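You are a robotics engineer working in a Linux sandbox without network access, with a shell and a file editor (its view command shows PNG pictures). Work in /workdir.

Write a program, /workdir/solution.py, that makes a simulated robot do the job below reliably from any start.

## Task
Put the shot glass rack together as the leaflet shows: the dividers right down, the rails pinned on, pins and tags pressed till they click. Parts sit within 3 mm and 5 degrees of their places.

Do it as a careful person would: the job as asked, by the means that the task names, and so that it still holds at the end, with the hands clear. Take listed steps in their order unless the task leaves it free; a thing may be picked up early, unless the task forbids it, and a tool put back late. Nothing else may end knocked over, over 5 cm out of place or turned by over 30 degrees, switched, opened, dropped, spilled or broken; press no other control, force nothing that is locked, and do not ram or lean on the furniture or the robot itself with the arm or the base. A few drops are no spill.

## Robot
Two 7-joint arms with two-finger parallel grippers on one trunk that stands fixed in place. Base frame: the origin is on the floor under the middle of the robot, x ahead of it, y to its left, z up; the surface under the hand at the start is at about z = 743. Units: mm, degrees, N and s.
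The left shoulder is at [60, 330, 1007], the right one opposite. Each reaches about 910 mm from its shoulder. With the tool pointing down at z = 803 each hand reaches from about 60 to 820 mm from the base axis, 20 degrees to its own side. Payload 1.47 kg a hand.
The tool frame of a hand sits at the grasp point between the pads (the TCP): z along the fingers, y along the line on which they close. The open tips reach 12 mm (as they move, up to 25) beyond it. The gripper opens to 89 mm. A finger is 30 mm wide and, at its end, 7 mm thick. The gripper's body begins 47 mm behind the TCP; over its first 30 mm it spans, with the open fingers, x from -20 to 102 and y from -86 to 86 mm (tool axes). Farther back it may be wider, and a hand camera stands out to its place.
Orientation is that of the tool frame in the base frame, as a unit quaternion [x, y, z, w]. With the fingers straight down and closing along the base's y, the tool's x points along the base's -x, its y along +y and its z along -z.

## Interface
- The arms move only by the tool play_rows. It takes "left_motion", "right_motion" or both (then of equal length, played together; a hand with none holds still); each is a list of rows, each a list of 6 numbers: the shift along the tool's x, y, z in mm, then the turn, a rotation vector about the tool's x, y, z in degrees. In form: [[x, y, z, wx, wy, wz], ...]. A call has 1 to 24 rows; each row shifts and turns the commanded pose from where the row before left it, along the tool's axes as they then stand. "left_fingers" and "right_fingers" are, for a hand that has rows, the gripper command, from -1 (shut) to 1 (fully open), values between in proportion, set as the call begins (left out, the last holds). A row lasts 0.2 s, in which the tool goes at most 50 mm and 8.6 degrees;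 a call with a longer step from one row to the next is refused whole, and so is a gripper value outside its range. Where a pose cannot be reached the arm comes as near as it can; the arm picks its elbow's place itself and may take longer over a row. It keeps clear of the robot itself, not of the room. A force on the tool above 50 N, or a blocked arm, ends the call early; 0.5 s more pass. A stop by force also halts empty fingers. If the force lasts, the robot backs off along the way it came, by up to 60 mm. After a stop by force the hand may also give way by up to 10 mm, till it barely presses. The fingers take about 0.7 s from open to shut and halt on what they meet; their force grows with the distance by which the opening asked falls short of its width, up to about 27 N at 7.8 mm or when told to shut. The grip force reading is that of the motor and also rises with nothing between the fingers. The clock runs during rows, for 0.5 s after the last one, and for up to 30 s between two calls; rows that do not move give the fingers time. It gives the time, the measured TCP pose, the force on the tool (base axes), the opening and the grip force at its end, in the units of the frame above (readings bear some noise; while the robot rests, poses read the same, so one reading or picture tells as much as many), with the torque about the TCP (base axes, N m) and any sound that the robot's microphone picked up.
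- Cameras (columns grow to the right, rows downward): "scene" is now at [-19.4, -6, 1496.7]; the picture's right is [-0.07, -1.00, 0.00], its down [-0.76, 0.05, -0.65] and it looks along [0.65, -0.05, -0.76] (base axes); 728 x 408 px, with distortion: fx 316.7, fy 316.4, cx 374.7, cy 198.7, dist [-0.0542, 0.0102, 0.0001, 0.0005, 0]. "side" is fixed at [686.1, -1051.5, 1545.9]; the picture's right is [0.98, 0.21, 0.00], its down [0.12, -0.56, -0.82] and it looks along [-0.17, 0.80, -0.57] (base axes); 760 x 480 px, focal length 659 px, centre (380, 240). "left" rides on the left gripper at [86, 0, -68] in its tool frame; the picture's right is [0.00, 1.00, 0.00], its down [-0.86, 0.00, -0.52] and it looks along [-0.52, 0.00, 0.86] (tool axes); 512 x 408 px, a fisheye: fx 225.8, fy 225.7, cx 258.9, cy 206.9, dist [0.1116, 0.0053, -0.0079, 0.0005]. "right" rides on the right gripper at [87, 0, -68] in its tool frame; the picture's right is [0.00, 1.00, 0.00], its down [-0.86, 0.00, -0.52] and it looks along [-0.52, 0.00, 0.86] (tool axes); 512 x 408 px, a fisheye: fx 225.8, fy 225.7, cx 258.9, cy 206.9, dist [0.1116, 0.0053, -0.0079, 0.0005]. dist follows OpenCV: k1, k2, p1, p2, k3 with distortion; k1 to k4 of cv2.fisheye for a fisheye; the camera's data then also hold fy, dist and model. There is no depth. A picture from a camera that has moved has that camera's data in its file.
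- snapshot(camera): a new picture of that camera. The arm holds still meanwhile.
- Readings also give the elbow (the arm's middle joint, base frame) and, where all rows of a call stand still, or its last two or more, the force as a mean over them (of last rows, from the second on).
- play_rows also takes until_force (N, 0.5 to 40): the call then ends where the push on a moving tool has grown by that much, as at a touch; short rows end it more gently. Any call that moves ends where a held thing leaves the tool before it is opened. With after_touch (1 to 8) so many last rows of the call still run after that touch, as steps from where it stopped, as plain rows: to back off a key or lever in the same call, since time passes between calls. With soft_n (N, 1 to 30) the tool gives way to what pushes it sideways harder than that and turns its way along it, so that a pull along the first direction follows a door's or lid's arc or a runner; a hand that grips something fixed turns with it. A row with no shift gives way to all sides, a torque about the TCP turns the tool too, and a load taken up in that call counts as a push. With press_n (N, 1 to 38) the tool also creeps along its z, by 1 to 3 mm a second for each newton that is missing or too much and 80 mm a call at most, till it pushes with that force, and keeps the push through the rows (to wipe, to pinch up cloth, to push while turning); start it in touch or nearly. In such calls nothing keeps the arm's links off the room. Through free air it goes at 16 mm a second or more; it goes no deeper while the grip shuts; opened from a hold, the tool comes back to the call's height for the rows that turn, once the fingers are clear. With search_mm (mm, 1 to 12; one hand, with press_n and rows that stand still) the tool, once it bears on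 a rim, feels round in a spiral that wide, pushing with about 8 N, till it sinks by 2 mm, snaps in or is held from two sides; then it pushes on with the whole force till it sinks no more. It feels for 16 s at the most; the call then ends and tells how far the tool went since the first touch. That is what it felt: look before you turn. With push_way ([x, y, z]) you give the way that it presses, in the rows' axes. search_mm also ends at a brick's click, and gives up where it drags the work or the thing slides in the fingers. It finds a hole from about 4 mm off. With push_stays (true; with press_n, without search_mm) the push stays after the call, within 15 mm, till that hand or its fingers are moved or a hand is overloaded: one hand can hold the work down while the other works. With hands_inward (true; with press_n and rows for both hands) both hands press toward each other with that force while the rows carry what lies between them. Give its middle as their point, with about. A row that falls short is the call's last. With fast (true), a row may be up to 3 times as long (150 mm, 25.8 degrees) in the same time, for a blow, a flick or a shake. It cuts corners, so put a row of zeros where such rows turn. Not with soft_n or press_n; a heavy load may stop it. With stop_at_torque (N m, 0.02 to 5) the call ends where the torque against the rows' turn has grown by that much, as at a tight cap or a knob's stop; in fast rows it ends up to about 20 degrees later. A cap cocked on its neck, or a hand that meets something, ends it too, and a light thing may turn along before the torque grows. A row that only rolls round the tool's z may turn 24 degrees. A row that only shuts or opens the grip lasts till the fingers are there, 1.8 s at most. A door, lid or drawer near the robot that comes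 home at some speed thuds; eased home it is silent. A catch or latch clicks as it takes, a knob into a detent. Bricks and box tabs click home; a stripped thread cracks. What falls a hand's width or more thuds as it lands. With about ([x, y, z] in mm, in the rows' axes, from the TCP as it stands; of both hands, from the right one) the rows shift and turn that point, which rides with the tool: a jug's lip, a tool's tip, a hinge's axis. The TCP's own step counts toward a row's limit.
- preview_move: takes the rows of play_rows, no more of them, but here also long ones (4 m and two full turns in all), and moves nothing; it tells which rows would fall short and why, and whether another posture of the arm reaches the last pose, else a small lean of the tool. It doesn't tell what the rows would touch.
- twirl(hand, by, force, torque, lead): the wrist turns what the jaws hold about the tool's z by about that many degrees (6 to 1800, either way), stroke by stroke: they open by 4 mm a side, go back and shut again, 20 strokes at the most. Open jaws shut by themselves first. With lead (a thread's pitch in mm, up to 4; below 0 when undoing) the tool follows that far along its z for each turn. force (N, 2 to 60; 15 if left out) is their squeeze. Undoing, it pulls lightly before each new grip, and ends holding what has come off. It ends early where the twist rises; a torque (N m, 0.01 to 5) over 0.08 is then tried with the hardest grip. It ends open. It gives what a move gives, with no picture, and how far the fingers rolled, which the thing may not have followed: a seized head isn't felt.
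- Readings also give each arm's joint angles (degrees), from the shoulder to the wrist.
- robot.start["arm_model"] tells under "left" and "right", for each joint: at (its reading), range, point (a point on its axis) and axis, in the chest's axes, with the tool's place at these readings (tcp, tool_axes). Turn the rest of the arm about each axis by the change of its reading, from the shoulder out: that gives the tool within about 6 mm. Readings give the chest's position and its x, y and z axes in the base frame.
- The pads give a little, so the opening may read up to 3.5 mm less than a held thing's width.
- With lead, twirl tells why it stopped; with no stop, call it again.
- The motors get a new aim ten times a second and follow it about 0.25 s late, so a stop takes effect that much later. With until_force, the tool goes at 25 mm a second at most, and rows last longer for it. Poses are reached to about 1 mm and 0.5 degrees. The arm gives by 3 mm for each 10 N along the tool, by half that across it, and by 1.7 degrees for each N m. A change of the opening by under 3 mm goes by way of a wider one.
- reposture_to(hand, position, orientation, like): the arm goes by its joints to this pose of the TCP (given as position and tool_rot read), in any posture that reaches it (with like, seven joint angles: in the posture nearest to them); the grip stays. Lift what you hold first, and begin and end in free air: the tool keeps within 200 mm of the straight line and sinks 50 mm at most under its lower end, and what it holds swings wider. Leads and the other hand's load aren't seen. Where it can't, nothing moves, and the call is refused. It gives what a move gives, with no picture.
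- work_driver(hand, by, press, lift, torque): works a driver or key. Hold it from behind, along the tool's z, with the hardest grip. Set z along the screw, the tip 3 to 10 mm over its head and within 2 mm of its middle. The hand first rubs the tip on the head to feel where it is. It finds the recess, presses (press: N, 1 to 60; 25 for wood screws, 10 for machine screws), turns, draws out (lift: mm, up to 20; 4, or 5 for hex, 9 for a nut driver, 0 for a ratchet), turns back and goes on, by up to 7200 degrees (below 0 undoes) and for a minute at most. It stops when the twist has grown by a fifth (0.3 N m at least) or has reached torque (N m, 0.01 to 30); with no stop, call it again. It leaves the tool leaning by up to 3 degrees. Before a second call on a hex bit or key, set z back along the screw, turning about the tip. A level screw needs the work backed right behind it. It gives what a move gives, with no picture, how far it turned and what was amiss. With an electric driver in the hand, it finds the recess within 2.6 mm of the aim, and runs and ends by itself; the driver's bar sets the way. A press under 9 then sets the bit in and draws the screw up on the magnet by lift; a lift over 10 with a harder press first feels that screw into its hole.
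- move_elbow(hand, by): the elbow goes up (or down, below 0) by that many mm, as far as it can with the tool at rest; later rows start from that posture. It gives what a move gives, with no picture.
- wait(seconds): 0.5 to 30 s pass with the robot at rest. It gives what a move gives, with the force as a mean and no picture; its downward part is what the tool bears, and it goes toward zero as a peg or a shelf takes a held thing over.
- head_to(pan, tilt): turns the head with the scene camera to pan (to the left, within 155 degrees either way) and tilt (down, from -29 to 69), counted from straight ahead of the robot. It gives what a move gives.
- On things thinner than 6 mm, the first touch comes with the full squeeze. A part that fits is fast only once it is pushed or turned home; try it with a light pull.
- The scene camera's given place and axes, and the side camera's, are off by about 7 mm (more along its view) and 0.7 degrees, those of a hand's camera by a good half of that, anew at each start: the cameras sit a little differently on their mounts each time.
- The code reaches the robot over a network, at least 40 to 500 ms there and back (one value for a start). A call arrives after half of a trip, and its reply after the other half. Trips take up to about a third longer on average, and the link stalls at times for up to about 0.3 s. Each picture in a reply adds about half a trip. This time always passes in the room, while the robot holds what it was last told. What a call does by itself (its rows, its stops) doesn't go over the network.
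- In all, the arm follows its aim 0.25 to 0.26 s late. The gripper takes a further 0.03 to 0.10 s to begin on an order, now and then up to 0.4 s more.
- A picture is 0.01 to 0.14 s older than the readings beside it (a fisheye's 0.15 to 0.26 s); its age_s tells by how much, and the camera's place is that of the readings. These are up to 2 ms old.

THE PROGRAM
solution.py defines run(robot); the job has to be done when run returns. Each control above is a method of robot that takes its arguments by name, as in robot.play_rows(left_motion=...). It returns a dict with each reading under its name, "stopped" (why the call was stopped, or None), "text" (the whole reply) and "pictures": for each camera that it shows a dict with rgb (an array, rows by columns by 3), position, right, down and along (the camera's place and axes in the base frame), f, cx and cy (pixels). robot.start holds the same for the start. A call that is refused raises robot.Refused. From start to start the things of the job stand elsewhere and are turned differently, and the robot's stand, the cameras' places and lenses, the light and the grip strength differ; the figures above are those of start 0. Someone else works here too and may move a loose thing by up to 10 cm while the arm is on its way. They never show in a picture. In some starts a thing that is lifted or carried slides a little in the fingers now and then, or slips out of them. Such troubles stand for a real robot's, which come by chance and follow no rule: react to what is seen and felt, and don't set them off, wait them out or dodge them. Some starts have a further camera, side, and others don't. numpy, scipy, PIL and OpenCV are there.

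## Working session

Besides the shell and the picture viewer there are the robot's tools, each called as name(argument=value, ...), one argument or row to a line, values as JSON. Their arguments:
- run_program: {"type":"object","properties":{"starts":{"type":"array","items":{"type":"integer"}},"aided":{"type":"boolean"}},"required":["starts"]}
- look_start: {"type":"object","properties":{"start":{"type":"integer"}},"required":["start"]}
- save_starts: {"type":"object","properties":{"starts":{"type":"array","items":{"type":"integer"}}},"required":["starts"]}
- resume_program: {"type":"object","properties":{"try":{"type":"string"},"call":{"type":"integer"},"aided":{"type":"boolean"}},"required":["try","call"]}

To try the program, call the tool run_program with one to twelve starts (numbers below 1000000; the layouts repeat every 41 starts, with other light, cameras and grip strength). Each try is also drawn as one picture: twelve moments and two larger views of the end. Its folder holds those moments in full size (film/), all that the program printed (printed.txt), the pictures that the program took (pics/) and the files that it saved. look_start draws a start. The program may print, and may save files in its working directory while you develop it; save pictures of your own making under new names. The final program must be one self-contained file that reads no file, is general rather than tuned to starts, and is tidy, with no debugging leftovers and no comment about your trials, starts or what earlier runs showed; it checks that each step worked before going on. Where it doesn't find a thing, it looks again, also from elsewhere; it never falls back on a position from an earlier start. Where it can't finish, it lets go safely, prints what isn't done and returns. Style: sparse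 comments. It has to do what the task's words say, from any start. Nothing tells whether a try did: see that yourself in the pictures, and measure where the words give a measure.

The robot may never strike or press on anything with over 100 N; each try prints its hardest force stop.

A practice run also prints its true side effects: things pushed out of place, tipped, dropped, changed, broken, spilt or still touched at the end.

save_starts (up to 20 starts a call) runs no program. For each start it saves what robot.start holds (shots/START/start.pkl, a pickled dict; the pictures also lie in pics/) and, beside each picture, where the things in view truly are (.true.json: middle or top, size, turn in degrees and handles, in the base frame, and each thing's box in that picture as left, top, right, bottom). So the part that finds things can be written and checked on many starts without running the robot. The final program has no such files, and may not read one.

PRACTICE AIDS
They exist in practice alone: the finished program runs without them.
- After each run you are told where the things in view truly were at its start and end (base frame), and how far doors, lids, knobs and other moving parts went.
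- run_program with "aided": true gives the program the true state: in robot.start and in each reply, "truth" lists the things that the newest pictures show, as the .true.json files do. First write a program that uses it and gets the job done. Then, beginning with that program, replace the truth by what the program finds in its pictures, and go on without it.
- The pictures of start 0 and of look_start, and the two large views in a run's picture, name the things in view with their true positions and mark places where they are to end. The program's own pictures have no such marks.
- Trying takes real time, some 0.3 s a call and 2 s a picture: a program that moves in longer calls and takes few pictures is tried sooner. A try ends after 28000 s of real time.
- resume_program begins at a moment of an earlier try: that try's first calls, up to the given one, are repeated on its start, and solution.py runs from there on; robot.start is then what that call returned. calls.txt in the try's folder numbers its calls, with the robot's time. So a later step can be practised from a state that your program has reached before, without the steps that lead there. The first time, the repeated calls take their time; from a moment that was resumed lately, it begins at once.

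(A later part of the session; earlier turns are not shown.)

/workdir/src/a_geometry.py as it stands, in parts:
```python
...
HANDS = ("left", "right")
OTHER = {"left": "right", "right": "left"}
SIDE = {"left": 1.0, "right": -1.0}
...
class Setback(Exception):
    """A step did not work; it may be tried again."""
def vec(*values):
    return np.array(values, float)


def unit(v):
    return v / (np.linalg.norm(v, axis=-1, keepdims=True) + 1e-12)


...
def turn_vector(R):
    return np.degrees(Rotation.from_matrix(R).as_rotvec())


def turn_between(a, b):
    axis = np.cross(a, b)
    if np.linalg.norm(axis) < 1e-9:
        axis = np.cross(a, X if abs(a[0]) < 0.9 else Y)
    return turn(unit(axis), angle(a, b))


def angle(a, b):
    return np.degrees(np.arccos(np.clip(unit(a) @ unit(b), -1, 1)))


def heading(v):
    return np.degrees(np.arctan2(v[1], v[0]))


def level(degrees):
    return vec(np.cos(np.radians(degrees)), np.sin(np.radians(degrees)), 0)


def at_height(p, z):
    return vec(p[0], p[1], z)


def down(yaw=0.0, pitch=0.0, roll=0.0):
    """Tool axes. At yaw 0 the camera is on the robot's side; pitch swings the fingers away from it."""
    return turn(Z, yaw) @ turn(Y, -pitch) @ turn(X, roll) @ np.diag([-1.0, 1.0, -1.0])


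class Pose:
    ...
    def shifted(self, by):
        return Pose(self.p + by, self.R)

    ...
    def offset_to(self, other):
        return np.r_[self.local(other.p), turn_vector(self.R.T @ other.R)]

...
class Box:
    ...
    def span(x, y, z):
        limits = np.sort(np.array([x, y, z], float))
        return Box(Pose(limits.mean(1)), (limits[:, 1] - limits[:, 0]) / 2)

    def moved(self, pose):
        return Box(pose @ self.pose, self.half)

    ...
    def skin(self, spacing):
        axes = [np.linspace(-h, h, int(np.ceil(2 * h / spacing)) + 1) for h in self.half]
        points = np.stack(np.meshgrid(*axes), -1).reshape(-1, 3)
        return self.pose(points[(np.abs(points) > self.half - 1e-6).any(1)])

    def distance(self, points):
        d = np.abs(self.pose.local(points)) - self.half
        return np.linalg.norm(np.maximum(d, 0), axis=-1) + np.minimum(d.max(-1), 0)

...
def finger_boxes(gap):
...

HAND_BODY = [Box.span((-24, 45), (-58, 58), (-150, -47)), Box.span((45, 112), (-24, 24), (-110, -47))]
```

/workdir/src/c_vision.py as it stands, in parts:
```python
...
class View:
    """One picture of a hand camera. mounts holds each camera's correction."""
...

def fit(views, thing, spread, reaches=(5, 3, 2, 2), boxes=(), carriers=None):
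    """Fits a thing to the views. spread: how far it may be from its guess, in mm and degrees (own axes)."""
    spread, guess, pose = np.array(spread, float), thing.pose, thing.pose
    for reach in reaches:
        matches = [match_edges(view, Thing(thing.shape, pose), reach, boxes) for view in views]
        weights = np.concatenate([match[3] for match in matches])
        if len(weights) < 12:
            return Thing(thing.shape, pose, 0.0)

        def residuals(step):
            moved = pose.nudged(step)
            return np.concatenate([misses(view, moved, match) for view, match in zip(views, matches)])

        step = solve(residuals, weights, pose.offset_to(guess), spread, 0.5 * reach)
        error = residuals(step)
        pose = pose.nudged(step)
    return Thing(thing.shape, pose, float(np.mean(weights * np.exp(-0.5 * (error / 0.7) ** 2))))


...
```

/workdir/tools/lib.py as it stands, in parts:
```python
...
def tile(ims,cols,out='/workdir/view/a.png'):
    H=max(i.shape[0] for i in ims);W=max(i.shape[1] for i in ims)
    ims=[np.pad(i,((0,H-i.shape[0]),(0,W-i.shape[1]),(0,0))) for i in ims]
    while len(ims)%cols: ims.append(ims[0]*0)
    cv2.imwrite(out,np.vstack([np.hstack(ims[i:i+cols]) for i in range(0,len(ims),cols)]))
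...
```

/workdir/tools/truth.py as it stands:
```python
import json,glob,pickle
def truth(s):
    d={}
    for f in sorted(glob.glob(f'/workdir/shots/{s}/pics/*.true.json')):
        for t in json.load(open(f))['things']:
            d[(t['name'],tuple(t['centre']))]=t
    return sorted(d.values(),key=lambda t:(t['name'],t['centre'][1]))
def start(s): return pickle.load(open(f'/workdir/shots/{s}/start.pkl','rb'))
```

View /workdir/start0/pics/000_scene.png

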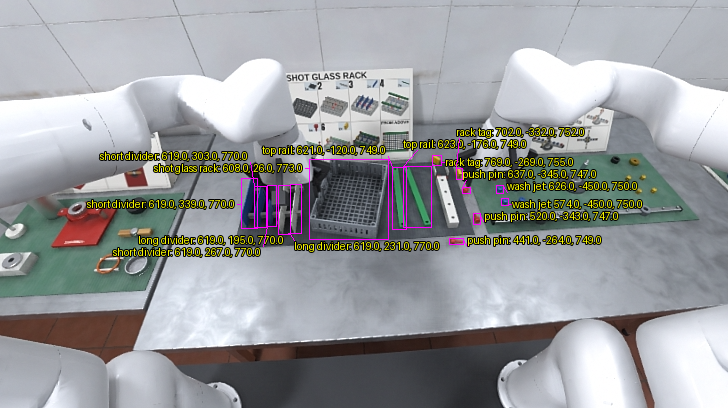

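View /workdir/start0/pics/000_side.png

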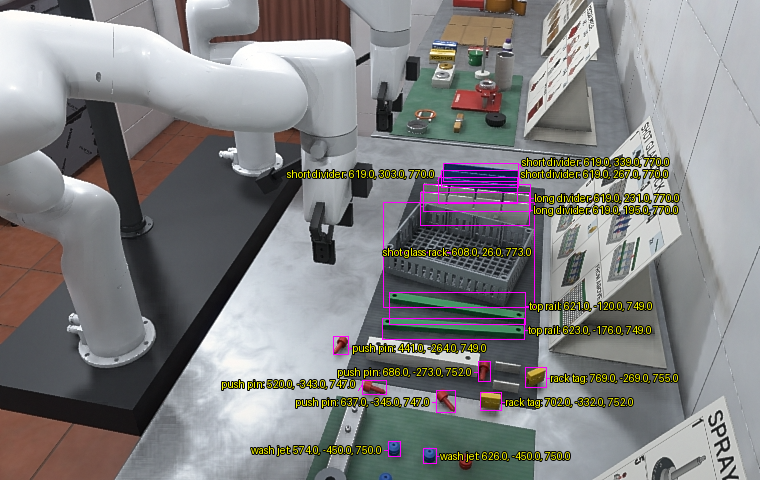

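```bash
cd /workdir && python3 -c "
import sys; sys.path.insert(0,'tools')
from truth import *
for s in range(41):
    T=truth(s); o=[]
    def f(t): return '%d,%d,%d y%d'%(*t['centre'],t['yaw'])+(' t%d'%t['tilt'] if t['tilt'] else '')
    g=lambda n:[f(t) for t in T if t['name']==n]
    print(s,'R',*g('shot glass rack'),'L',' '.join(g('long divider')),'|r',' '.join(g('top rail')))
    print('   P',' | '.join(g('push pin')),' T',' | '.join(g('rack tag')))
"
```

```text
0 R 608,26,773 y-13 L 619,195,770 y0 619,231,770 y0 |r 623,-176,749 y7 621,-120,749 y-1
   P 637,-345,747 y-131 t77 | 520,-343,747 y-89 t77 | 686,-273,752 y178 t90 | 441,-264,749 y168 t90  T 702,-332,752 y92 | 769,-269,755 y130
1 R 610,115,773 y-99 L 619,295,770 y0 619,331,770 y0 |r 628,-121,749 y-4 626,-60,749 y-2
   P 593,-235,749 y82 t90 | 648,-195,752 y-105 t90 | 507,-192,752 y-80 t90 | 609,-165,763 y-90  T 671,-235,752 y-77 | 793,-121,752 y109
2 R 614,121,773 y-93 L 619,295,770 y0 619,331,770 y0 |r 617,-103,749 y-2 614,-45,749 y-3
   P 660,-277,752 y-50 t90 | 584,-275,752 y-8 t90 | 652,-221,749 y-21 t90 | 485,-197,752 y112 t90  T 706,-218,755 y155 | 717,-171,755 y76
3 R 583,-3,773 y165 L 611,141,744 y-9 t90 619,231,770 y0 |r 627,-221,749 y4 617,-162,749 y-3
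   P 568,-372,752 y-57 t90 | 687,-368,749 y164 t90 | 482,-294,752 y-4 t90 | 559,-265,763 y-90  T 801,-313,752 y-99 | 693,-275,755 y-26
4 R 613,-58,773 y-83 L 619,95,770 y0 619,131,770 y0 |r 620,-323,749 y-1 620,-255,749 y-3
   P 726,-456,747 y-62 t78 | 593,-431,752 y179 t90 | 550,-394,752 y-73 t90 | 689,-376,752 y21 t90  T 774,-446,752 y-161 | 771,-354,755 y28
5 R 645,93,773 y-83 L 669,245,770 y0 669,281,770 y0 |r 669,-157,749 y0 681,-116,749 y-1
   P 772,-324,752 y137 t90 | 629,-323,752 y25 t90 | 575,-279,749 y39 t90 | 528,-209,752 y-17 t90  T 841,-328,745 y169 t90 | 843,-238,745 y-130 t90
6 R 595,12,773 y-162 L 636,180,770 y0 619,231,770 y0 |r 619,-207,749 y0 631,-163,749 y1
   P 581,-338,749 y30 t90 | 517,-316,752 y28 t90 | 659,-265,763 y-90 | 543,-231,750 y-3 t77  T 663,-322,755 y-124 | 800,-222,752 y116
7 R 619,117,773 y-73 L 619,295,770 y0 619,331,770 y0 |r 621,-125,749 y-1 619,-55,749 y0
   P 658,-251,749 y179 t90 | 534,-241,749 y-4 t90 | 498,-240,749 y134 t90 | 577,-190,752 y-78 t90  T 768,-250,745 y85 t90 | 753,-190,755 y-98
8 R 584,9,773 y77 L 619,195,770 y0 619,231,770 y0 |r 619,-207,749 y0 619,-155,749 y0
   P 664,-375,752 y-10 t90 | 519,-291,752 y76 t90 | 602,-288,752 y-82 t90 | 558,-234,754 y-7 t58  T 738,-343,745 y-119 t90 | 816,-303,752 y146
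9 R 652,32,773 y98 L 619,195,770 y0 619,231,770 y0 |r 613,-231,749 y-4 624,-154,749 y-1
   P 681,-361,749 y167 t90 | 571,-347,747 y179 t77 | 661,-303,752 y42 t90 | 508,-284,763 y-134 t3  T 862,-289,752 y127 | 864,-234,752 y-152
10 R 598,1,773 y-88 L 609,186,770 y9 619,231,770 y0 |r 609,-215,749 y1 610,-157,749 y-1
   P 597,-349,747 y98 t77 | 712,-342,748 y-162 t75 | 435,-312,747 y-14 t77 | 579,-298,752 y85 t90  T 724,-255,759 y-90 | 779,-238,755 y-51 t10
11 R 601,-63,773 y6 L 608,62,767 y-3 t29 619,131,770 y0 |r 609,-304,749 y0 615,-256,749 y-5
   P 507,-453,747 y111 t77 | 656,-410,752 y75 t90 | 550,-393,750 y-86 t77 | 655,-345,763 y37 t7  T 707,-452,752 y96 | 831,-422,752 y31
12 R 599,155,773 y177 L 619,295,770 y0 619,331,770 y0 |r 606,-66,749 y0 630,-5,749 y4
   P 589,-244,749 y102 t90 | 680,-224,752 y-144 t90 | 627,-185,763 y165 t8 | 535,-184,763 y49 t5  T 908,-169,752 y156 | 724,-155,759 y-90
13 R 696,-29,773 y97 L 669,145,770 y0 669,181,770 y0 |r 684,-245,749 y-1 681,-195,749 y3
   P 646,-395,749 y-63 t90 | 753,-357,750 y-74 t77 | 637,-353,752 y110 t90 | 579,-341,752 y90 t90  T 878,-382,752 y175 | 827,-298,755 y56 t11
14 R 653,138,773 y-85 L 619,295,770 y0 610,332,770 y0 |r 623,-86,749 y-3 621,-27,749 y2
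   P 685,-274,752 y-46 t90 | 552,-237,749 y-71 t90 | 649,-215,752 y43 t90 | 509,-165,763 y-90  T 778,-201,755 y-108 t10 | 858,-134,752 y23
15 R 663,-11,773 y-176 L 669,145,770 y0 669,181,770 y0 |r 672,-284,749 y-4 682,-213,749 y1
   P 652,-372,752 y-94 t90 | 594,-366,750 y-52 t77 | 758,-356,752 y-90 t90 | 561,-345,752 y82 t90  T 807,-343,755 y28 | 863,-312,752 y-98
16 R 594,20,773 y26 L 619,195,770 y0 619,231,770 y0 |r 619,-207,749 y0 620,-169,749 y1
   P 624,-318,752 y-156 t90 | 562,-317,752 y-29 t90 | 673,-289,752 y88 t90 | 477,-276,752 y168 t90  T 739,-368,755 y-68 | 801,-258,752 y108
17 R 652,-53,773 y-9 L 669,95,770 y0 669,131,770 y0 |r 676,-306,749 y-3 662,-232,749 y-3
   P 556,-454,749 y-29 t90 | 747,-412,752 y-139 t90 | 668,-410,752 y-146 t90 | 612,-404,752 y105 t90  T 843,-395,752 y0 | 805,-359,755 y-68
18 R 691,130,773 y100 L 669,295,770 y0 669,331,770 y0 |r 665,-82,749 y-1 654,-39,749 y-2
   P 658,-250,749 y68 t90 | 511,-199,749 y160 t69 | 659,-165,763 y-90 | 572,-139,752 y110 t90  T 849,-313,752 y-160 | 837,-201,752 y10
19 R 644,72,773 y-88 L 649,223,770 y0 669,281,770 y0 |r 669,-157,749 y0 658,-105,749 y4
   P 532,-295,749 y14 t90 | 568,-292,749 y-132 t90 | 673,-286,747 y69 t77 | 687,-245,752 y68 t90  T 755,-311,755 y170 t10 | 804,-227,755 y-55
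20 R 629,63,773 y-98 L 628,245,770 y0 619,281,770 y0 |r 619,-157,749 y0 632,-112,749 y0
   P 705,-318,752 y95 t90 | 627,-278,749 y16 t90 | 580,-234,763 y5 t5 | 437,-73,747 y-134 t77  T 679,-238,755 y119 | 772,-177,755 y95
21 R 646,74,773 y-84 L 669,245,770 y0 669,281,770 y0 |r 669,-157,749 y0 673,-108,749 y7
   P 614,-320,752 y-66 t90 | 693,-298,749 y-111 t90 | 579,-259,752 y81 t90 | 729,-196,763 y-80 t2  T 801,-223,755 y-47 | 870,-212,752 y-149
22 R 617,65,773 y-7 L 619,195,770 y0 619,231,770 y0 |r 617,-214,749 y-1 611,-119,749 y164
   P 530,-346,747 y118 t77 | 604,-300,752 y14 t90 | 685,-289,752 y-90 t90 | 559,-265,763 y-90  T 797,-329,752 y-32 | 792,-207,745 y29 t90
23 R 589,139,773 y19 L 619,295,770 y0 619,331,770 y0 |r 606,-89,749 y0 624,-37,749 y-8
   P 536,-249,749 y166 t90 | 612,-247,747 y-169 t77 | 664,-205,752 y95 t90 | 434,-142,747 y-96 t77  T 768,-251,752 y-67 | 733,-215,755 y137
24 R 573,61,773 y177 L 618,179,770 y0 619,231,770 y0 |r 607,-185,749 y4 530,-105,749 y14
   P 621,-325,752 y130 t90 | 455,-324,749 y-37 t90 | 491,-232,750 y-174 t77 | 629,-213,750 y177 t77  T 679,-323,755 y123 | 724,-255,759 y-90
25 R 694,8,773 y165 L 708,169,770 y0 711,231,770 y0 |r 731,-205,749 y5 728,-150,749 y1
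   P 656,-376,752 y-41 t90 | 713,-343,749 y-105 t90 | 768,-326,752 y117 t90 | 579,-312,752 y155 t90  T 860,-349,752 y-138 | 802,-298,759 y-86 t14
26 R 613,32,773 y-102 L 619,195,770 y0 619,231,770 y0 |r 619,-207,749 y0 631,-149,749 y4
   P 575,-345,747 y45 t77 | 532,-319,752 y58 t90 | 650,-303,752 y-156 t90 | 607,-300,752 y139 t90  T 744,-374,755 y104 | 745,-241,755 y-64
27 R 579,11,773 y83 L 625,169,770 y-2 619,231,770 y0 |r 630,-232,749 y0 610,-163,749 y1
   P 655,-334,749 y7 t90 | 513,-324,749 y-3 t90 | 582,-309,752 y-161 t90 | 448,-299,749 y-124 t90  T 713,-330,755 y-33 t9 | 793,-255,752 y139
28 R 574,14,773 y179 L 618,142,770 y-7 619,231,770 y0 |r 613,-214,749 y8 607,-151,749 y-2
   P 610,-371,752 y-13 t90 | 711,-345,749 y133 t90 | 534,-302,752 y100 t90 | 559,-265,763 y-90  T 756,-284,755 y-112 | 789,-225,752 y13
29 R 617,2,773 y14 L 619,195,770 y0 607,231,770 y0 |r 623,-218,749 y1 613,-156,749 y5
   P 628,-320,752 y122 t90 | 547,-301,752 y-177 t90 | 446,-293,747 y132 t77 | 609,-265,763 y-90  T 740,-320,755 y-172 | 724,-255,759 y-90
30 R 658,12,773 y-87 L 652,165,770 y0 669,231,770 y0 |r 669,-207,749 y0 661,-166,749 y-1
   P 712,-362,749 y130 t90 | 617,-359,747 y76 t77 | 661,-285,763 y-62 t7 | 508,-258,749 y-104 t90  T 757,-406,755 y74 | 774,-255,759 y-90
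31 R 594,122,773 y-94 L 629,276,770 y2 619,331,770 y0 |r 635,-124,749 y1 612,-58,749 y-4
   P 558,-245,749 y155 t90 | 673,-220,749 y-7 t90 | 513,-192,752 y58 t90 | 588,-186,762 y53 t10  T 797,-262,752 y41 | 714,-178,755 y-22
32 R 635,16,773 y-88 L 677,178,770 y2 669,231,770 y0 |r 658,-203,749 y10 660,-144,749 y1
   P 616,-367,752 y28 t90 | 541,-337,749 y62 t90 | 630,-314,752 y74 t90 | 728,-296,752 y106 t90  T 808,-329,755 y15 t9 | 836,-229,752 y10
33 R 677,-77,773 y90 L 669,95,770 y0 669,131,770 y0 |r 669,-307,749 y0 661,-258,749 y2
   P 603,-476,752 y-64 t90 | 703,-408,752 y-86 t90 | 647,-391,752 y84 t90 | 415,-329,749 y82 t90  T 742,-445,752 y22 | 774,-355,759 y-90
34 R 618,19,773 y-87 L 601,171,770 y-2 619,231,770 y0 |r 604,-220,749 y0 627,-165,749 y3
   P 579,-319,752 y131 t90 | 503,-316,752 y101 t90 | 666,-291,752 y-70 t90 | 559,-265,763 y-90  T 725,-367,755 y117 | 792,-267,752 y125
35 R 616,49,773 y90 L 619,195,770 y0 619,231,770 y0 |r 627,-185,749 y0 605,-110,749 y-4
   P 496,-353,747 y73 t77 | 645,-352,747 y-111 t77 | 751,-278,752 y135 t90 | 642,-208,761 y-57 t180  T 797,-347,752 y71 | 826,-221,752 y72
36 R 651,51,773 y1 L 667,217,770 y-7 669,281,770 y0 |r 669,-157,749 y0 668,-101,749 y4
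   P 531,-311,749 y173 t90 | 617,-303,749 y-150 t90 | 659,-215,763 y-90 | 698,-196,763 y114 t3  T 776,-327,755 y-118 | 753,-196,755 y98
37 R 578,53,773 y-10 L 635,220,770 y0 619,281,770 y0 |r 626,-179,749 y1 605,-108,749 y0
   P 543,-313,749 y174 t90 | 522,-297,748 y171 t80 | 639,-297,747 y-93 t77 | 428,-269,749 y58 t90  T 693,-338,755 y-137 | 731,-294,752 y-3
38 R 588,-3,773 y-92 L 619,145,770 y0 627,181,770 y0 |r 617,-277,749 y2 611,-200,749 y-6
   P 503,-401,749 y113 t90 | 549,-390,747 y-39 t77 | 648,-387,749 y9 t90 | 585,-357,752 y16 t90  T 721,-411,755 y-22 t10 | 773,-305,755 y-97
39 R 621,3,773 y9 L 604,162,770 y7 619,231,770 y0 |r 608,-196,749 y0 607,-149,749 y4
   P 567,-368,752 y-72 t90 | 637,-364,749 y171 t90 | 549,-317,752 y29 t90 | 332,-224,749 y-131 t90  T 631,-307,755 y76 | 696,-256,758 y95 t10
40 R 588,34,773 y-87 L 619,195,770 y0 619,231,770 y0 |r 607,-205,749 y-1 624,-163,749 y2
   P 558,-342,749 y74 t90 | 486,-329,752 y154 t90 | 611,-302,752 y-17 t90 | 659,-265,763 y-90  T 772,-252,755 y-76 | 696,-246,755 y-6
```

```bash
cd /workdir && python3 -c "
import pickle
for r in ('004','007'):
    L=pickle.load(open(f'runs/{r}_start0/log.pkl','rb'))
    for i,l in enumerate(L): print(r,i,l['tag'],l['cam'],l['state'][l['cam']+'_position'] if l['cam'] in('left','right') else '')
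" | grep -v side | grep -v scene; ls -la --time-style=full-iso runs/007_start0 | head; tail -1 runs/007_start0/calls.txt; ls -la --time-style=full-iso runs/007_start0/pics | sed -n '4p;$p'
```

```text
004 0 leaflet left [680.6, 116.9, 961.5]
004 1 leaflet left [729.6, 101.2, 897.6]
004 2 leaflet left [729.6, -48.9, 901.9]
004 3 leaflet left [797.8, 100.6, 1021.6]
004 4 leaflet left [794.2, 63.1, 1022.3]
004 5 rack left [608.1, 27.5, 897.3]
004 6 rack left [636.1, 27.5, 888.2]
004 7 rack left [609.0, 25.6, 849.7]
004 8 rack left [700.6, 7.2, 836.8]
004 9 rack left [537.5, 39.7, 830.9]
004 10 rack left [578.0, 34.7, 858.2]
004 11 rack left [577.9, 34.6, 858.4]
004 12 rack left [619.2, 97.7, 834.8]
004 13 rack left [621.9, 198.3, 852.2]
004 14 rack left [617.5, 260.6, 881.2]
004 15 rack left [622.1, 198.4, 832.4]
004 16 parts right [620.8, -231.6, 898.1]
004 17 parts right [539.5, -147.1, 801.3]
004 18 parts right [719.5, -151.3, 799.2]
004 19 parts right [440.2, -262.8, 791.9]
004 20 parts right [520.3, -344.9, 783.9]
004 21 parts right [703.9, -327.2, 800.2]
004 22 parts right [702.6, -332.7, 800.6]
004 23 parts right [702.8, -332.8, 800.6]
004 24 parts right [720.8, -280.2, 809.5]
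007 0  left [359.7, 57.6, 885.1]
007 1  left [359.7, 57.6, 885.1]
007 2  right [443.4, -1.4, 908.9]
007 3  right [274.2, -2.8, 910.5]
007 4 pin right [532.0, -343.4, 796.5]
007 5 pinheld right [530.2, -344.1, 847.0]
007 6 pass left [561.4, 82.4, 939.6]
007 7 pass right [560.2, 0.1, 879.1]
007 9 pass left [559.9, 44.2, 900.7]
007 10 pass right [560.2, 0.1, 879.1]
007 13 pinheld2 left [562.6, 87.9, 945.9]
007 14 pinheld2 right [560.3, 0.1, 879.2]
007 15  left [276.7, 115.1, 897.0]
007 16 over left [274.6, 114.0, 868.5]
007 17  left [274.8, 113.1, 915.5]
007 18 pin right [438.8, -275.8, 796.5]
007 19 pinheld right [438.3, -275.8, 846.7]
007 20 pass left [559.9, 82.1, 938.5]
007 21 pass right [559.6, -0.8, 879.3]
007 23 pass left [558.8, 43.7, 899.8]
007 24 pass right [559.6, -0.8, 879.4]
007 27 pinheld2 left [560.2, 90.5, 944.4]
007 28 pinheld2 right [559.6, -0.8, 879.3]
007 29  left [445.3, -114.6, 896.8]
007 30 over left [448.5, -113.4, 878.1]
007 31  left [451.0, -113.1, 882.9]
007 33 tag right [361.1, -122.8, 845.6]
007 34  right [361.0, -120.6, 902.5]
total 25896
drwxr-xr-x 4 agent agent     4096 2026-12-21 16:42:13.336415333 +0000 .
drwxr-xr-x 6 agent agent     4096 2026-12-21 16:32:00.460394211 +0000 ..
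-rw-r--r-- 1 agent agent     6369 1970-01-01 00:00:00.000000000 +0000 calls.txt
drwxr-xr-x 2 agent agent     4096 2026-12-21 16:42:13.288415331 +0000 film
-rw-r--r-- 1 agent agent  1475814 1970-01-01 00:00:00.000000000 +0000 film.png
-rw-r--r-- 1 agent agent 24994805 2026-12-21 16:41:42.748414279 +0000 log.pkl
drwxr-xr-x 2 agent agent     4096 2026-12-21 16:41:42.700081266 +0000 pics
-rw-r--r-- 1 agent agent     7984 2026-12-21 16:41:42.712414278 +0000 printed.txt
-rw-r--r-- 1 agent agent     6167 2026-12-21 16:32:00.472989793 +0000 solution.py
300 439.6 s snapshot
-rw-r--r-- 1 agent agent    266 1970-01-01 00:00:00.000000000 +0000 169_left.json
-rw-r--r-- 1 agent agent 286667 1970-01-01 00:00:00.000000000 +0000 341_right.png
```

```bash
cd /workdir && python3 -c "
exec(open('tools/lib.py').read())
L=pickle.load(open('runs/004_start0/log.pkl','rb'))
tile([L[i]['pic']['rgb'][...,::-1] for i in (5,14,15,16,21,24)],3)
"; df -h /workdir | tail -1
```

```text
/dev/vda        252G  1.8G   80G   3% /
```

View /workdir/view/a.png

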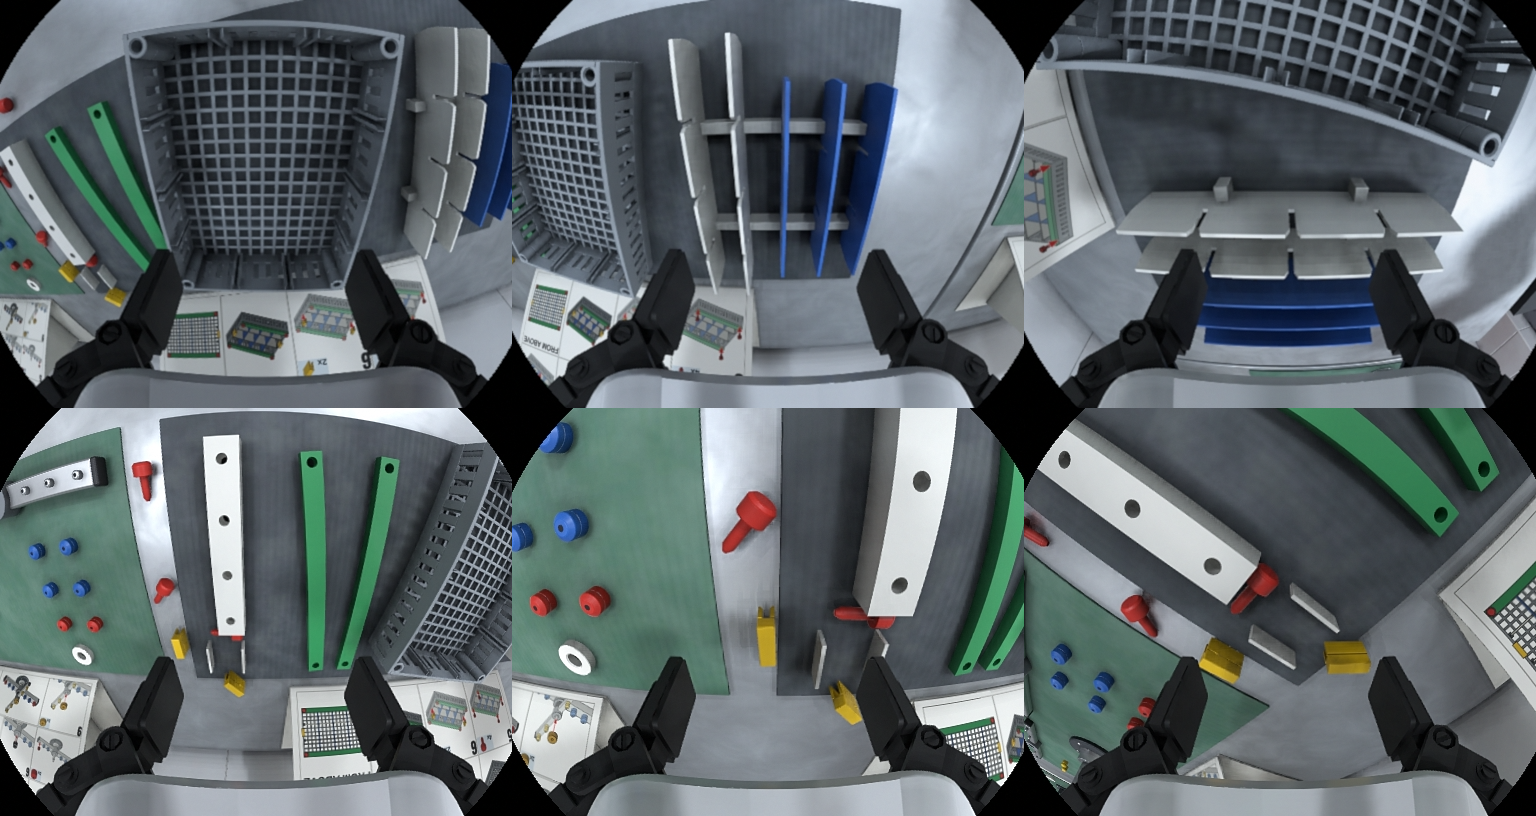

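```bash
cd /workdir && python3 - <<'E'
import re
s=open('src/a_geometry.py').read()
s=s.replace('''def level(degrees):''','''def wrap(degrees):
    return (degrees + 180) % 360 - 180


def level(degrees):''')
s=s.replace('''HAND_BODY = [Box.span((-24, 45), (-58, 58), (-150, -47)), Box.span((45, 112), (-24, 24), (-110, -47))]''',
'''HAND_BODY = [Box.span((-24, 45), (-58, 58), (-150, -47)), Box.span((45, 112), (-24, 24), (-110, -47)),
             Box.span((-48, 48), (-48, 48), (-300, -110))]
CAMERA_AT, CAMERA_WAY = vec(86, 0, -68), unit(vec(-0.52, 0, 0.86))


def skin_of(boxes, spacing):
    return np.concatenate([box.skin(spacing) for box in boxes])


def clearance(points, boxes):
    low, high = points.reshape(-1, 3).min(0), points.reshape(-1, 3).max(0)
    near = [box for box in boxes if box.distance((low + high) / 2) < np.linalg.norm(high - low) / 2 + 60]
    return min([60.0] + [float(box.distance(points).min()) for box in near])''')
open('src/a_geometry.py','w').write(s)
s=open('src/c_vision.py').read()
s=s.replace(", carriers=None","")
open('src/c_vision.py','w').write(s)
E
cat > src/e_arms.py <<'E'


STILL = [[0.0] * 6]
TRAVEL_Z = 900.0


def shoulder(hand):
    return vec(60, 330 * SIDE[hand], 1007)


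def toward_shoulder(hand, pose):
    """The flange's place, and the way from it to the wrist joint (tool axes)."""
    flange = pose(vec(0, 0, -247))
    return flange, unit((shoulder(hand) - flange) @ pose.R * vec(1, 1, 0))


def spare_reach(hand, pose):
    flange, way = toward_shoulder(hand, pose)
    return 640 - np.linalg.norm(flange + 76 * pose.R @ way - shoulder(hand))


def wrist_roll(hand, pose):
    """About where the last joint stands at this pose; it ends near 175 degrees either way."""
    return wrap(-SIDE[hand] * heading(-toward_shoulder(hand, pose)[1]) + 15)


def strain(hand, pose):
    """How awkward a pose is for the arm; infinite out of reach."""
    spare = spare_reach(hand, pose)
    if spare < 0 or spare > 470:
        return np.inf
    return max(0, abs(wrist_roll(hand, pose)) - 140) / 20 + max(0, 25 - spare) / 25


def within_reach(hand, pose, spare=12):
    for _ in range(3):
        inward = unit(at_height(shoulder(hand) - pose(vec(0, 0, -247)), 0))
        pose = pose.shifted(inward * max(0, spare - spare_reach(hand, pose)))
    return pose


def viewpoint(target, yaw, distance, pitch=0.0):
    R = down(yaw, pitch)
    return Pose(target - R @ (CAMERA_AT + distance * CAMERA_WAY), R)


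def lean_and_yaw(R):
    lean = turn_between(-Z, R[:, 2])
    return turn_vector(lean), heading(-(lean.T @ R)[:, 0])


def sweep(start, goal, step=46.0, rounds=0):
    """Poses a row apart from start to goal, turning the short way plus so many full rounds."""
    (lean, yaw), (last_lean, last_yaw) = lean_and_yaw(start.R), lean_and_yaw(goal.R)
    by = wrap(last_yaw - yaw) + 360 * rounds
    count = int(max(1, np.ceil(np.linalg.norm(goal.p - start.p) / step), abs(by) // 8.4))
    while True:
        poses = [Pose(start.p + t * (goal.p - start.p),
                      Rotation.from_rotvec(lean + t * (last_lean - lean), degrees=True).as_matrix() @ down(yaw + t * by))
                 for t in np.linspace(0, 1, count + 1)]
        if np.linalg.norm(np.array(rows_along(poses))[:, 3:], axis=1).max() < 8.4:
            return poses[1:]
        count += 1


def rows_along(poses):
    return [a.offset_to(b).tolist() for a, b in zip(poses, poses[1:])]


class Arms:
    def __init__(self, robot):
        self.robot, self.reading = robot, robot.start
        self.mounts = {hand: Pose() for hand in HANDS}
        self.held = dict.fromkeys(HANDS)
        self.home = {hand: (self.pose(hand), robot.start[hand + "_joint angles"]) for hand in HANDS}
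        self.sounds = []

    def pose(self, hand):
        return Pose(self.reading[hand + "_position"], Rotation.from_quat(self.reading[hand + "_tool_rot"]).as_matrix())

    def gap(self, hand):
        return self.reading[hand + "_finger_gap"]

    def force(self, hand):
        return vec(*self.reading[hand + "_ft_force"])

    def body(self, hand):
        """Boxes of the hand and its load, in the tool frame."""
        return finger_boxes(self.gap(hand)) + HAND_BODY + (self.held[hand].boxes() if self.held[hand] else [])

    def boxes(self, hand):
        return [box.moved(self.pose(hand)) for box in self.body(hand)]

    def view_of(self, hand, picture):
        other = OTHER[hand]
        hiding = [box.moved(self.pose(hand)) for box in finger_boxes(self.gap(hand))]
        hiding += [box.moved(self.pose(other)) for box in finger_boxes(self.gap(other)) + HAND_BODY]
        return View(picture, hand, self.mounts, hiding)

    def look(self, hand):
        return self.view_of(hand, self.robot.snapshot(camera=hand)["pictures"][hand])

    def play(self, hand, rows, **options):
        """Plays the rows; tells whether they ran to their end."""
        for first in range(0, len(rows), 24):
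            self.reading = self.robot.play_rows(**{hand + "_motion": rows[first:first + 24]}, **options)
            self.sounds.append(str(self.reading.get("heard") or ""))
            if self.reading["stopped"]:
                return False
        return True

    def grip(self, hand, gap):
        command = {hand + "_fingers": float(np.clip(gap / 44.5 - 1, -1, 1))}
        for _ in range(4):
            before = self.gap(hand)
            self.play(hand, STILL * 3, **command)
            if abs(self.gap(hand) - before) < 0.6 or (gap > 0 and abs(self.gap(hand) - gap) < 1):
                return

    def move(self, hand, goal, step=46.0, **options):
        start = self.pose(hand)
        return self.play(hand, rows_along([start] + sweep(start, goal, step)) + STILL * 2, **options)

    def near(self, hand, goal, mm, degrees):
        error = self.pose(hand).offset_to(goal)
        return np.linalg.norm(error[:3]) < mm and np.linalg.norm(error[3:]) < degrees

    def settle(self, hand, goal, mm=0.7):
        for _ in range(6):
            if self.near(hand, goal, mm, 0.3):
                return
            if not self.move(hand, goal, 12):
                break
        if not self.near(hand, goal, 2.5, 1.2):
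            raise Setback(f"the {hand} hand does not get to its place")

    def reaches(self, hand, poses):
        kept = poses[::-1][::-(-len(poses) // 23)][::-1]
        rows = rows_along([self.pose(hand)] + kept)
        try:
            return "fall short" not in self.robot.preview_move(**{hand + "_motion": rows})["text"]
        except self.robot.Refused:
            return False

    def routes(self, hand, goal):
        start = self.pose(hand)
        (_, yaw), (_, last_yaw) = lean_and_yaw(start.R), lean_and_yaw(goal.R)
        by = wrap(last_yaw - yaw)
        roll = self.reading[hand + "_joint angles"][6] + SIDE[hand] * by
        ways = sorted((0, -int(np.sign(by))), key=lambda rounds: abs(roll + SIDE[hand] * 360 * rounds))
        for rounds in ways:
            yield sweep(start, goal, rounds=rounds), 25
            for height in (TRAVEL_Z, TRAVEL_Z + 50, TRAVEL_Z + 110):
                a, b = (within_reach(hand, Pose(at_height(end.p, max(height, end.p[2])), end.R)) for end in (start, goal))
                yield sweep(start, a) + sweep(a, b, rounds=rounds) + sweep(b, goal, 30), 18
            hub = Pose(vec(470, 250 * SIDE[hand], TRAVEL_Z + 90), start.R)
            turned = Pose(hub.p, goal.R)
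            yield sweep(start, a) + sweep(a, hub) + sweep(hub, turned, rounds=rounds) + sweep(turned, b) + sweep(b, goal, 30), 18

    def route(self, hand, goal, obstacles, then=()):
        points = skin_of(self.body(hand), 22)
        obstacles = obstacles + self.boxes(OTHER[hand])
        at_ends = min(clearance(end(points), obstacles) for end in (self.pose(hand), goal))
        for poses, margin in self.routes(hand, goal):
            clear = all(clearance(pose(points), obstacles) > min(margin, at_ends - 2) for pose in poses)
            if clear and self.reaches(hand, poses + list(then)):
                return poses
        return None

    def park(self, hand, obstacles):
        self.travel(hand, Pose(vec(400, 430 * SIDE[hand], 980), down(70 * SIDE[hand])), obstacles, make_room=False)

    def travel(self, hand, goal, obstacles, then=(), make_room=True):
        """Takes the hand to goal clear of the obstacles, in a posture that also reaches the poses in then."""
        poses = self.route(hand, goal, obstacles, then)
        if poses is None and make_room:
            self.park(OTHER[hand], obstacles)
            poses = self.route(hand, goal, obstacles, then)
        if poses is None:
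            raise Setback(f"the {hand} hand finds no way to {np.round(goal.p)}")
        if not self.play(hand, rows_along([self.pose(hand)] + poses) + STILL * 2):
            raise Setback(f"the {hand} hand was stopped on its way: {self.reading['stopped']}")
        if not self.near(hand, goal, 15, 4):
            raise Setback(f"the {hand} hand fell short of {np.round(goal.p)}")
E
cat > tools/debug.py <<'E'


# ---- development logger ----
import pickle as _pickle, time as _time, traceback as _tb, sys as _sys
np.set_printoptions(precision=1, suppress=True, linewidth=220)
class _Log:
    def __init__(s, robot):
        s.r, s.Refused, s.start = robot, robot.Refused, robot.start
        s.f = open('replies.pkl', 'wb'); s.n = 0; s.t0 = _time.time(); s.last = robot.start; s.pics = 0
        s.put('start', {}, robot.start)
    def put(s, name, args, reply):
        d = dict(reply)
        if d.get('pictures'):
            d['pictures'] = {k: {**v, 'rgb': cv2.imencode('.png', v['rgb'])[1]} for k, v in d['pictures'].items()}
        _pickle.dump((name, args, d), s.f); s.f.flush()
    def __getattr__(s, name):
        def call(**args):
            try: reply = getattr(s.r, name)(**args)
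            except s.Refused as e:
                s.put(name, args, {'refused': str(e)}); print('   . REFUSED', name, str(e)[:200]); raise
            s.n += 1; s.put(name, args, reply); s.pics += name == 'snapshot'
            if name == 'preview_move' and 'fall short' in reply['text']: print('   . preview', reply['text'][:260].replace('\n', ' '))
            if 'left_position' in reply:
                s.last = reply
                if reply['stopped'] or reply.get('heard'):
                    h = 'left' if 'left_motion' in args else 'right'
                    print('   . #%d' % s.n, h, reply[h + '_position'], 'F', reply[h + '_ft_force'], 'gap', reply[h + '_finger_gap'], (reply['stopped'] or '')[:90], reply.get('heard') or '')
            return reply
        return call
def DBG(*a):
    L = globals().get('LOG')
    print('[#%d p%d %.0fs]' % (L.n, L.pics, L.last['clock']) if L else '', *a)
def fmt(P): return '%s yaw %.1f tilt %.1f' % (np.round(P.p, 1), P.yaw, angle(P.R[:, 2], Z))
_run = run
def run(robot):
    global LOG
    LOG = _Log(robot)
    for _f in globals().get('_hooks', []): _f()
    try: _run(LOG)
    except Exception: _tb.print_exc(file=_sys.stdout)
    print('END calls %d pics %d clock %.0f real %.0f cpu %.0f' % (LOG.n, LOG.pics, LOG.last['clock'], _time.time() - LOG.t0, _time.process_time()))
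E
cat > tools/exp_survey.py <<'E'

def run(robot):
    A = Arms(robot)
    rack = [t for t in robot.start['truth'] if t['name'] == 'shot glass rack'][0]
    c = vec(*rack['centre'])
    obs = [Box.span((200, 1000), (-900, 900), (600, 815))]
    def shot(h, P):
        try: A.travel(h, within_reach(h, P), obs)
        except Setback as e: DBG('setback', e); return
        A.look(h); DBG(h, fmt(A.pose(h)), 'roll est %.0f' % wrist_roll(h, A.pose(h)), A.reading[h + '_joint angles'])
    A.park('right', obs)
    for yaw, d, pitch in ((0, 215, 0), (90, 190, 0), (180, 215, 0), (250, 200, 12)):
        shot('left', viewpoint(at_height(c, 775), yaw, d, pitch))
    for x, y, z, yaw in ((620, 330, 930, 200), (620, 260, 930, 90), (520, 300, 930, 15), (520, 180, 930, 5)):
        shot('left', Pose(vec(x, y, z), down(yaw)))
    A.park('left', obs)
    for yaw, d, pitch in ((0, 215, 0), (-90, 190, 0), (-180, 215, 0), (-250, 200, 12)):
        shot('right', viewpoint(at_height(c, 775), yaw, d, pitch))
    for x, y, z, yaw in ((620, -300, 930, -200), (720, -300, 930, -90), (700, -330, 930, -15), (470, -340, 930, -15), (470, -120, 930, -5)):
        shot('right', Pose(vec(x, y, z), down(yaw)))
E
cat src/*.py tools/exp_survey.py tools/debug.py > solution.py; python3 -c "import solution"
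```

```text
(no output)
```

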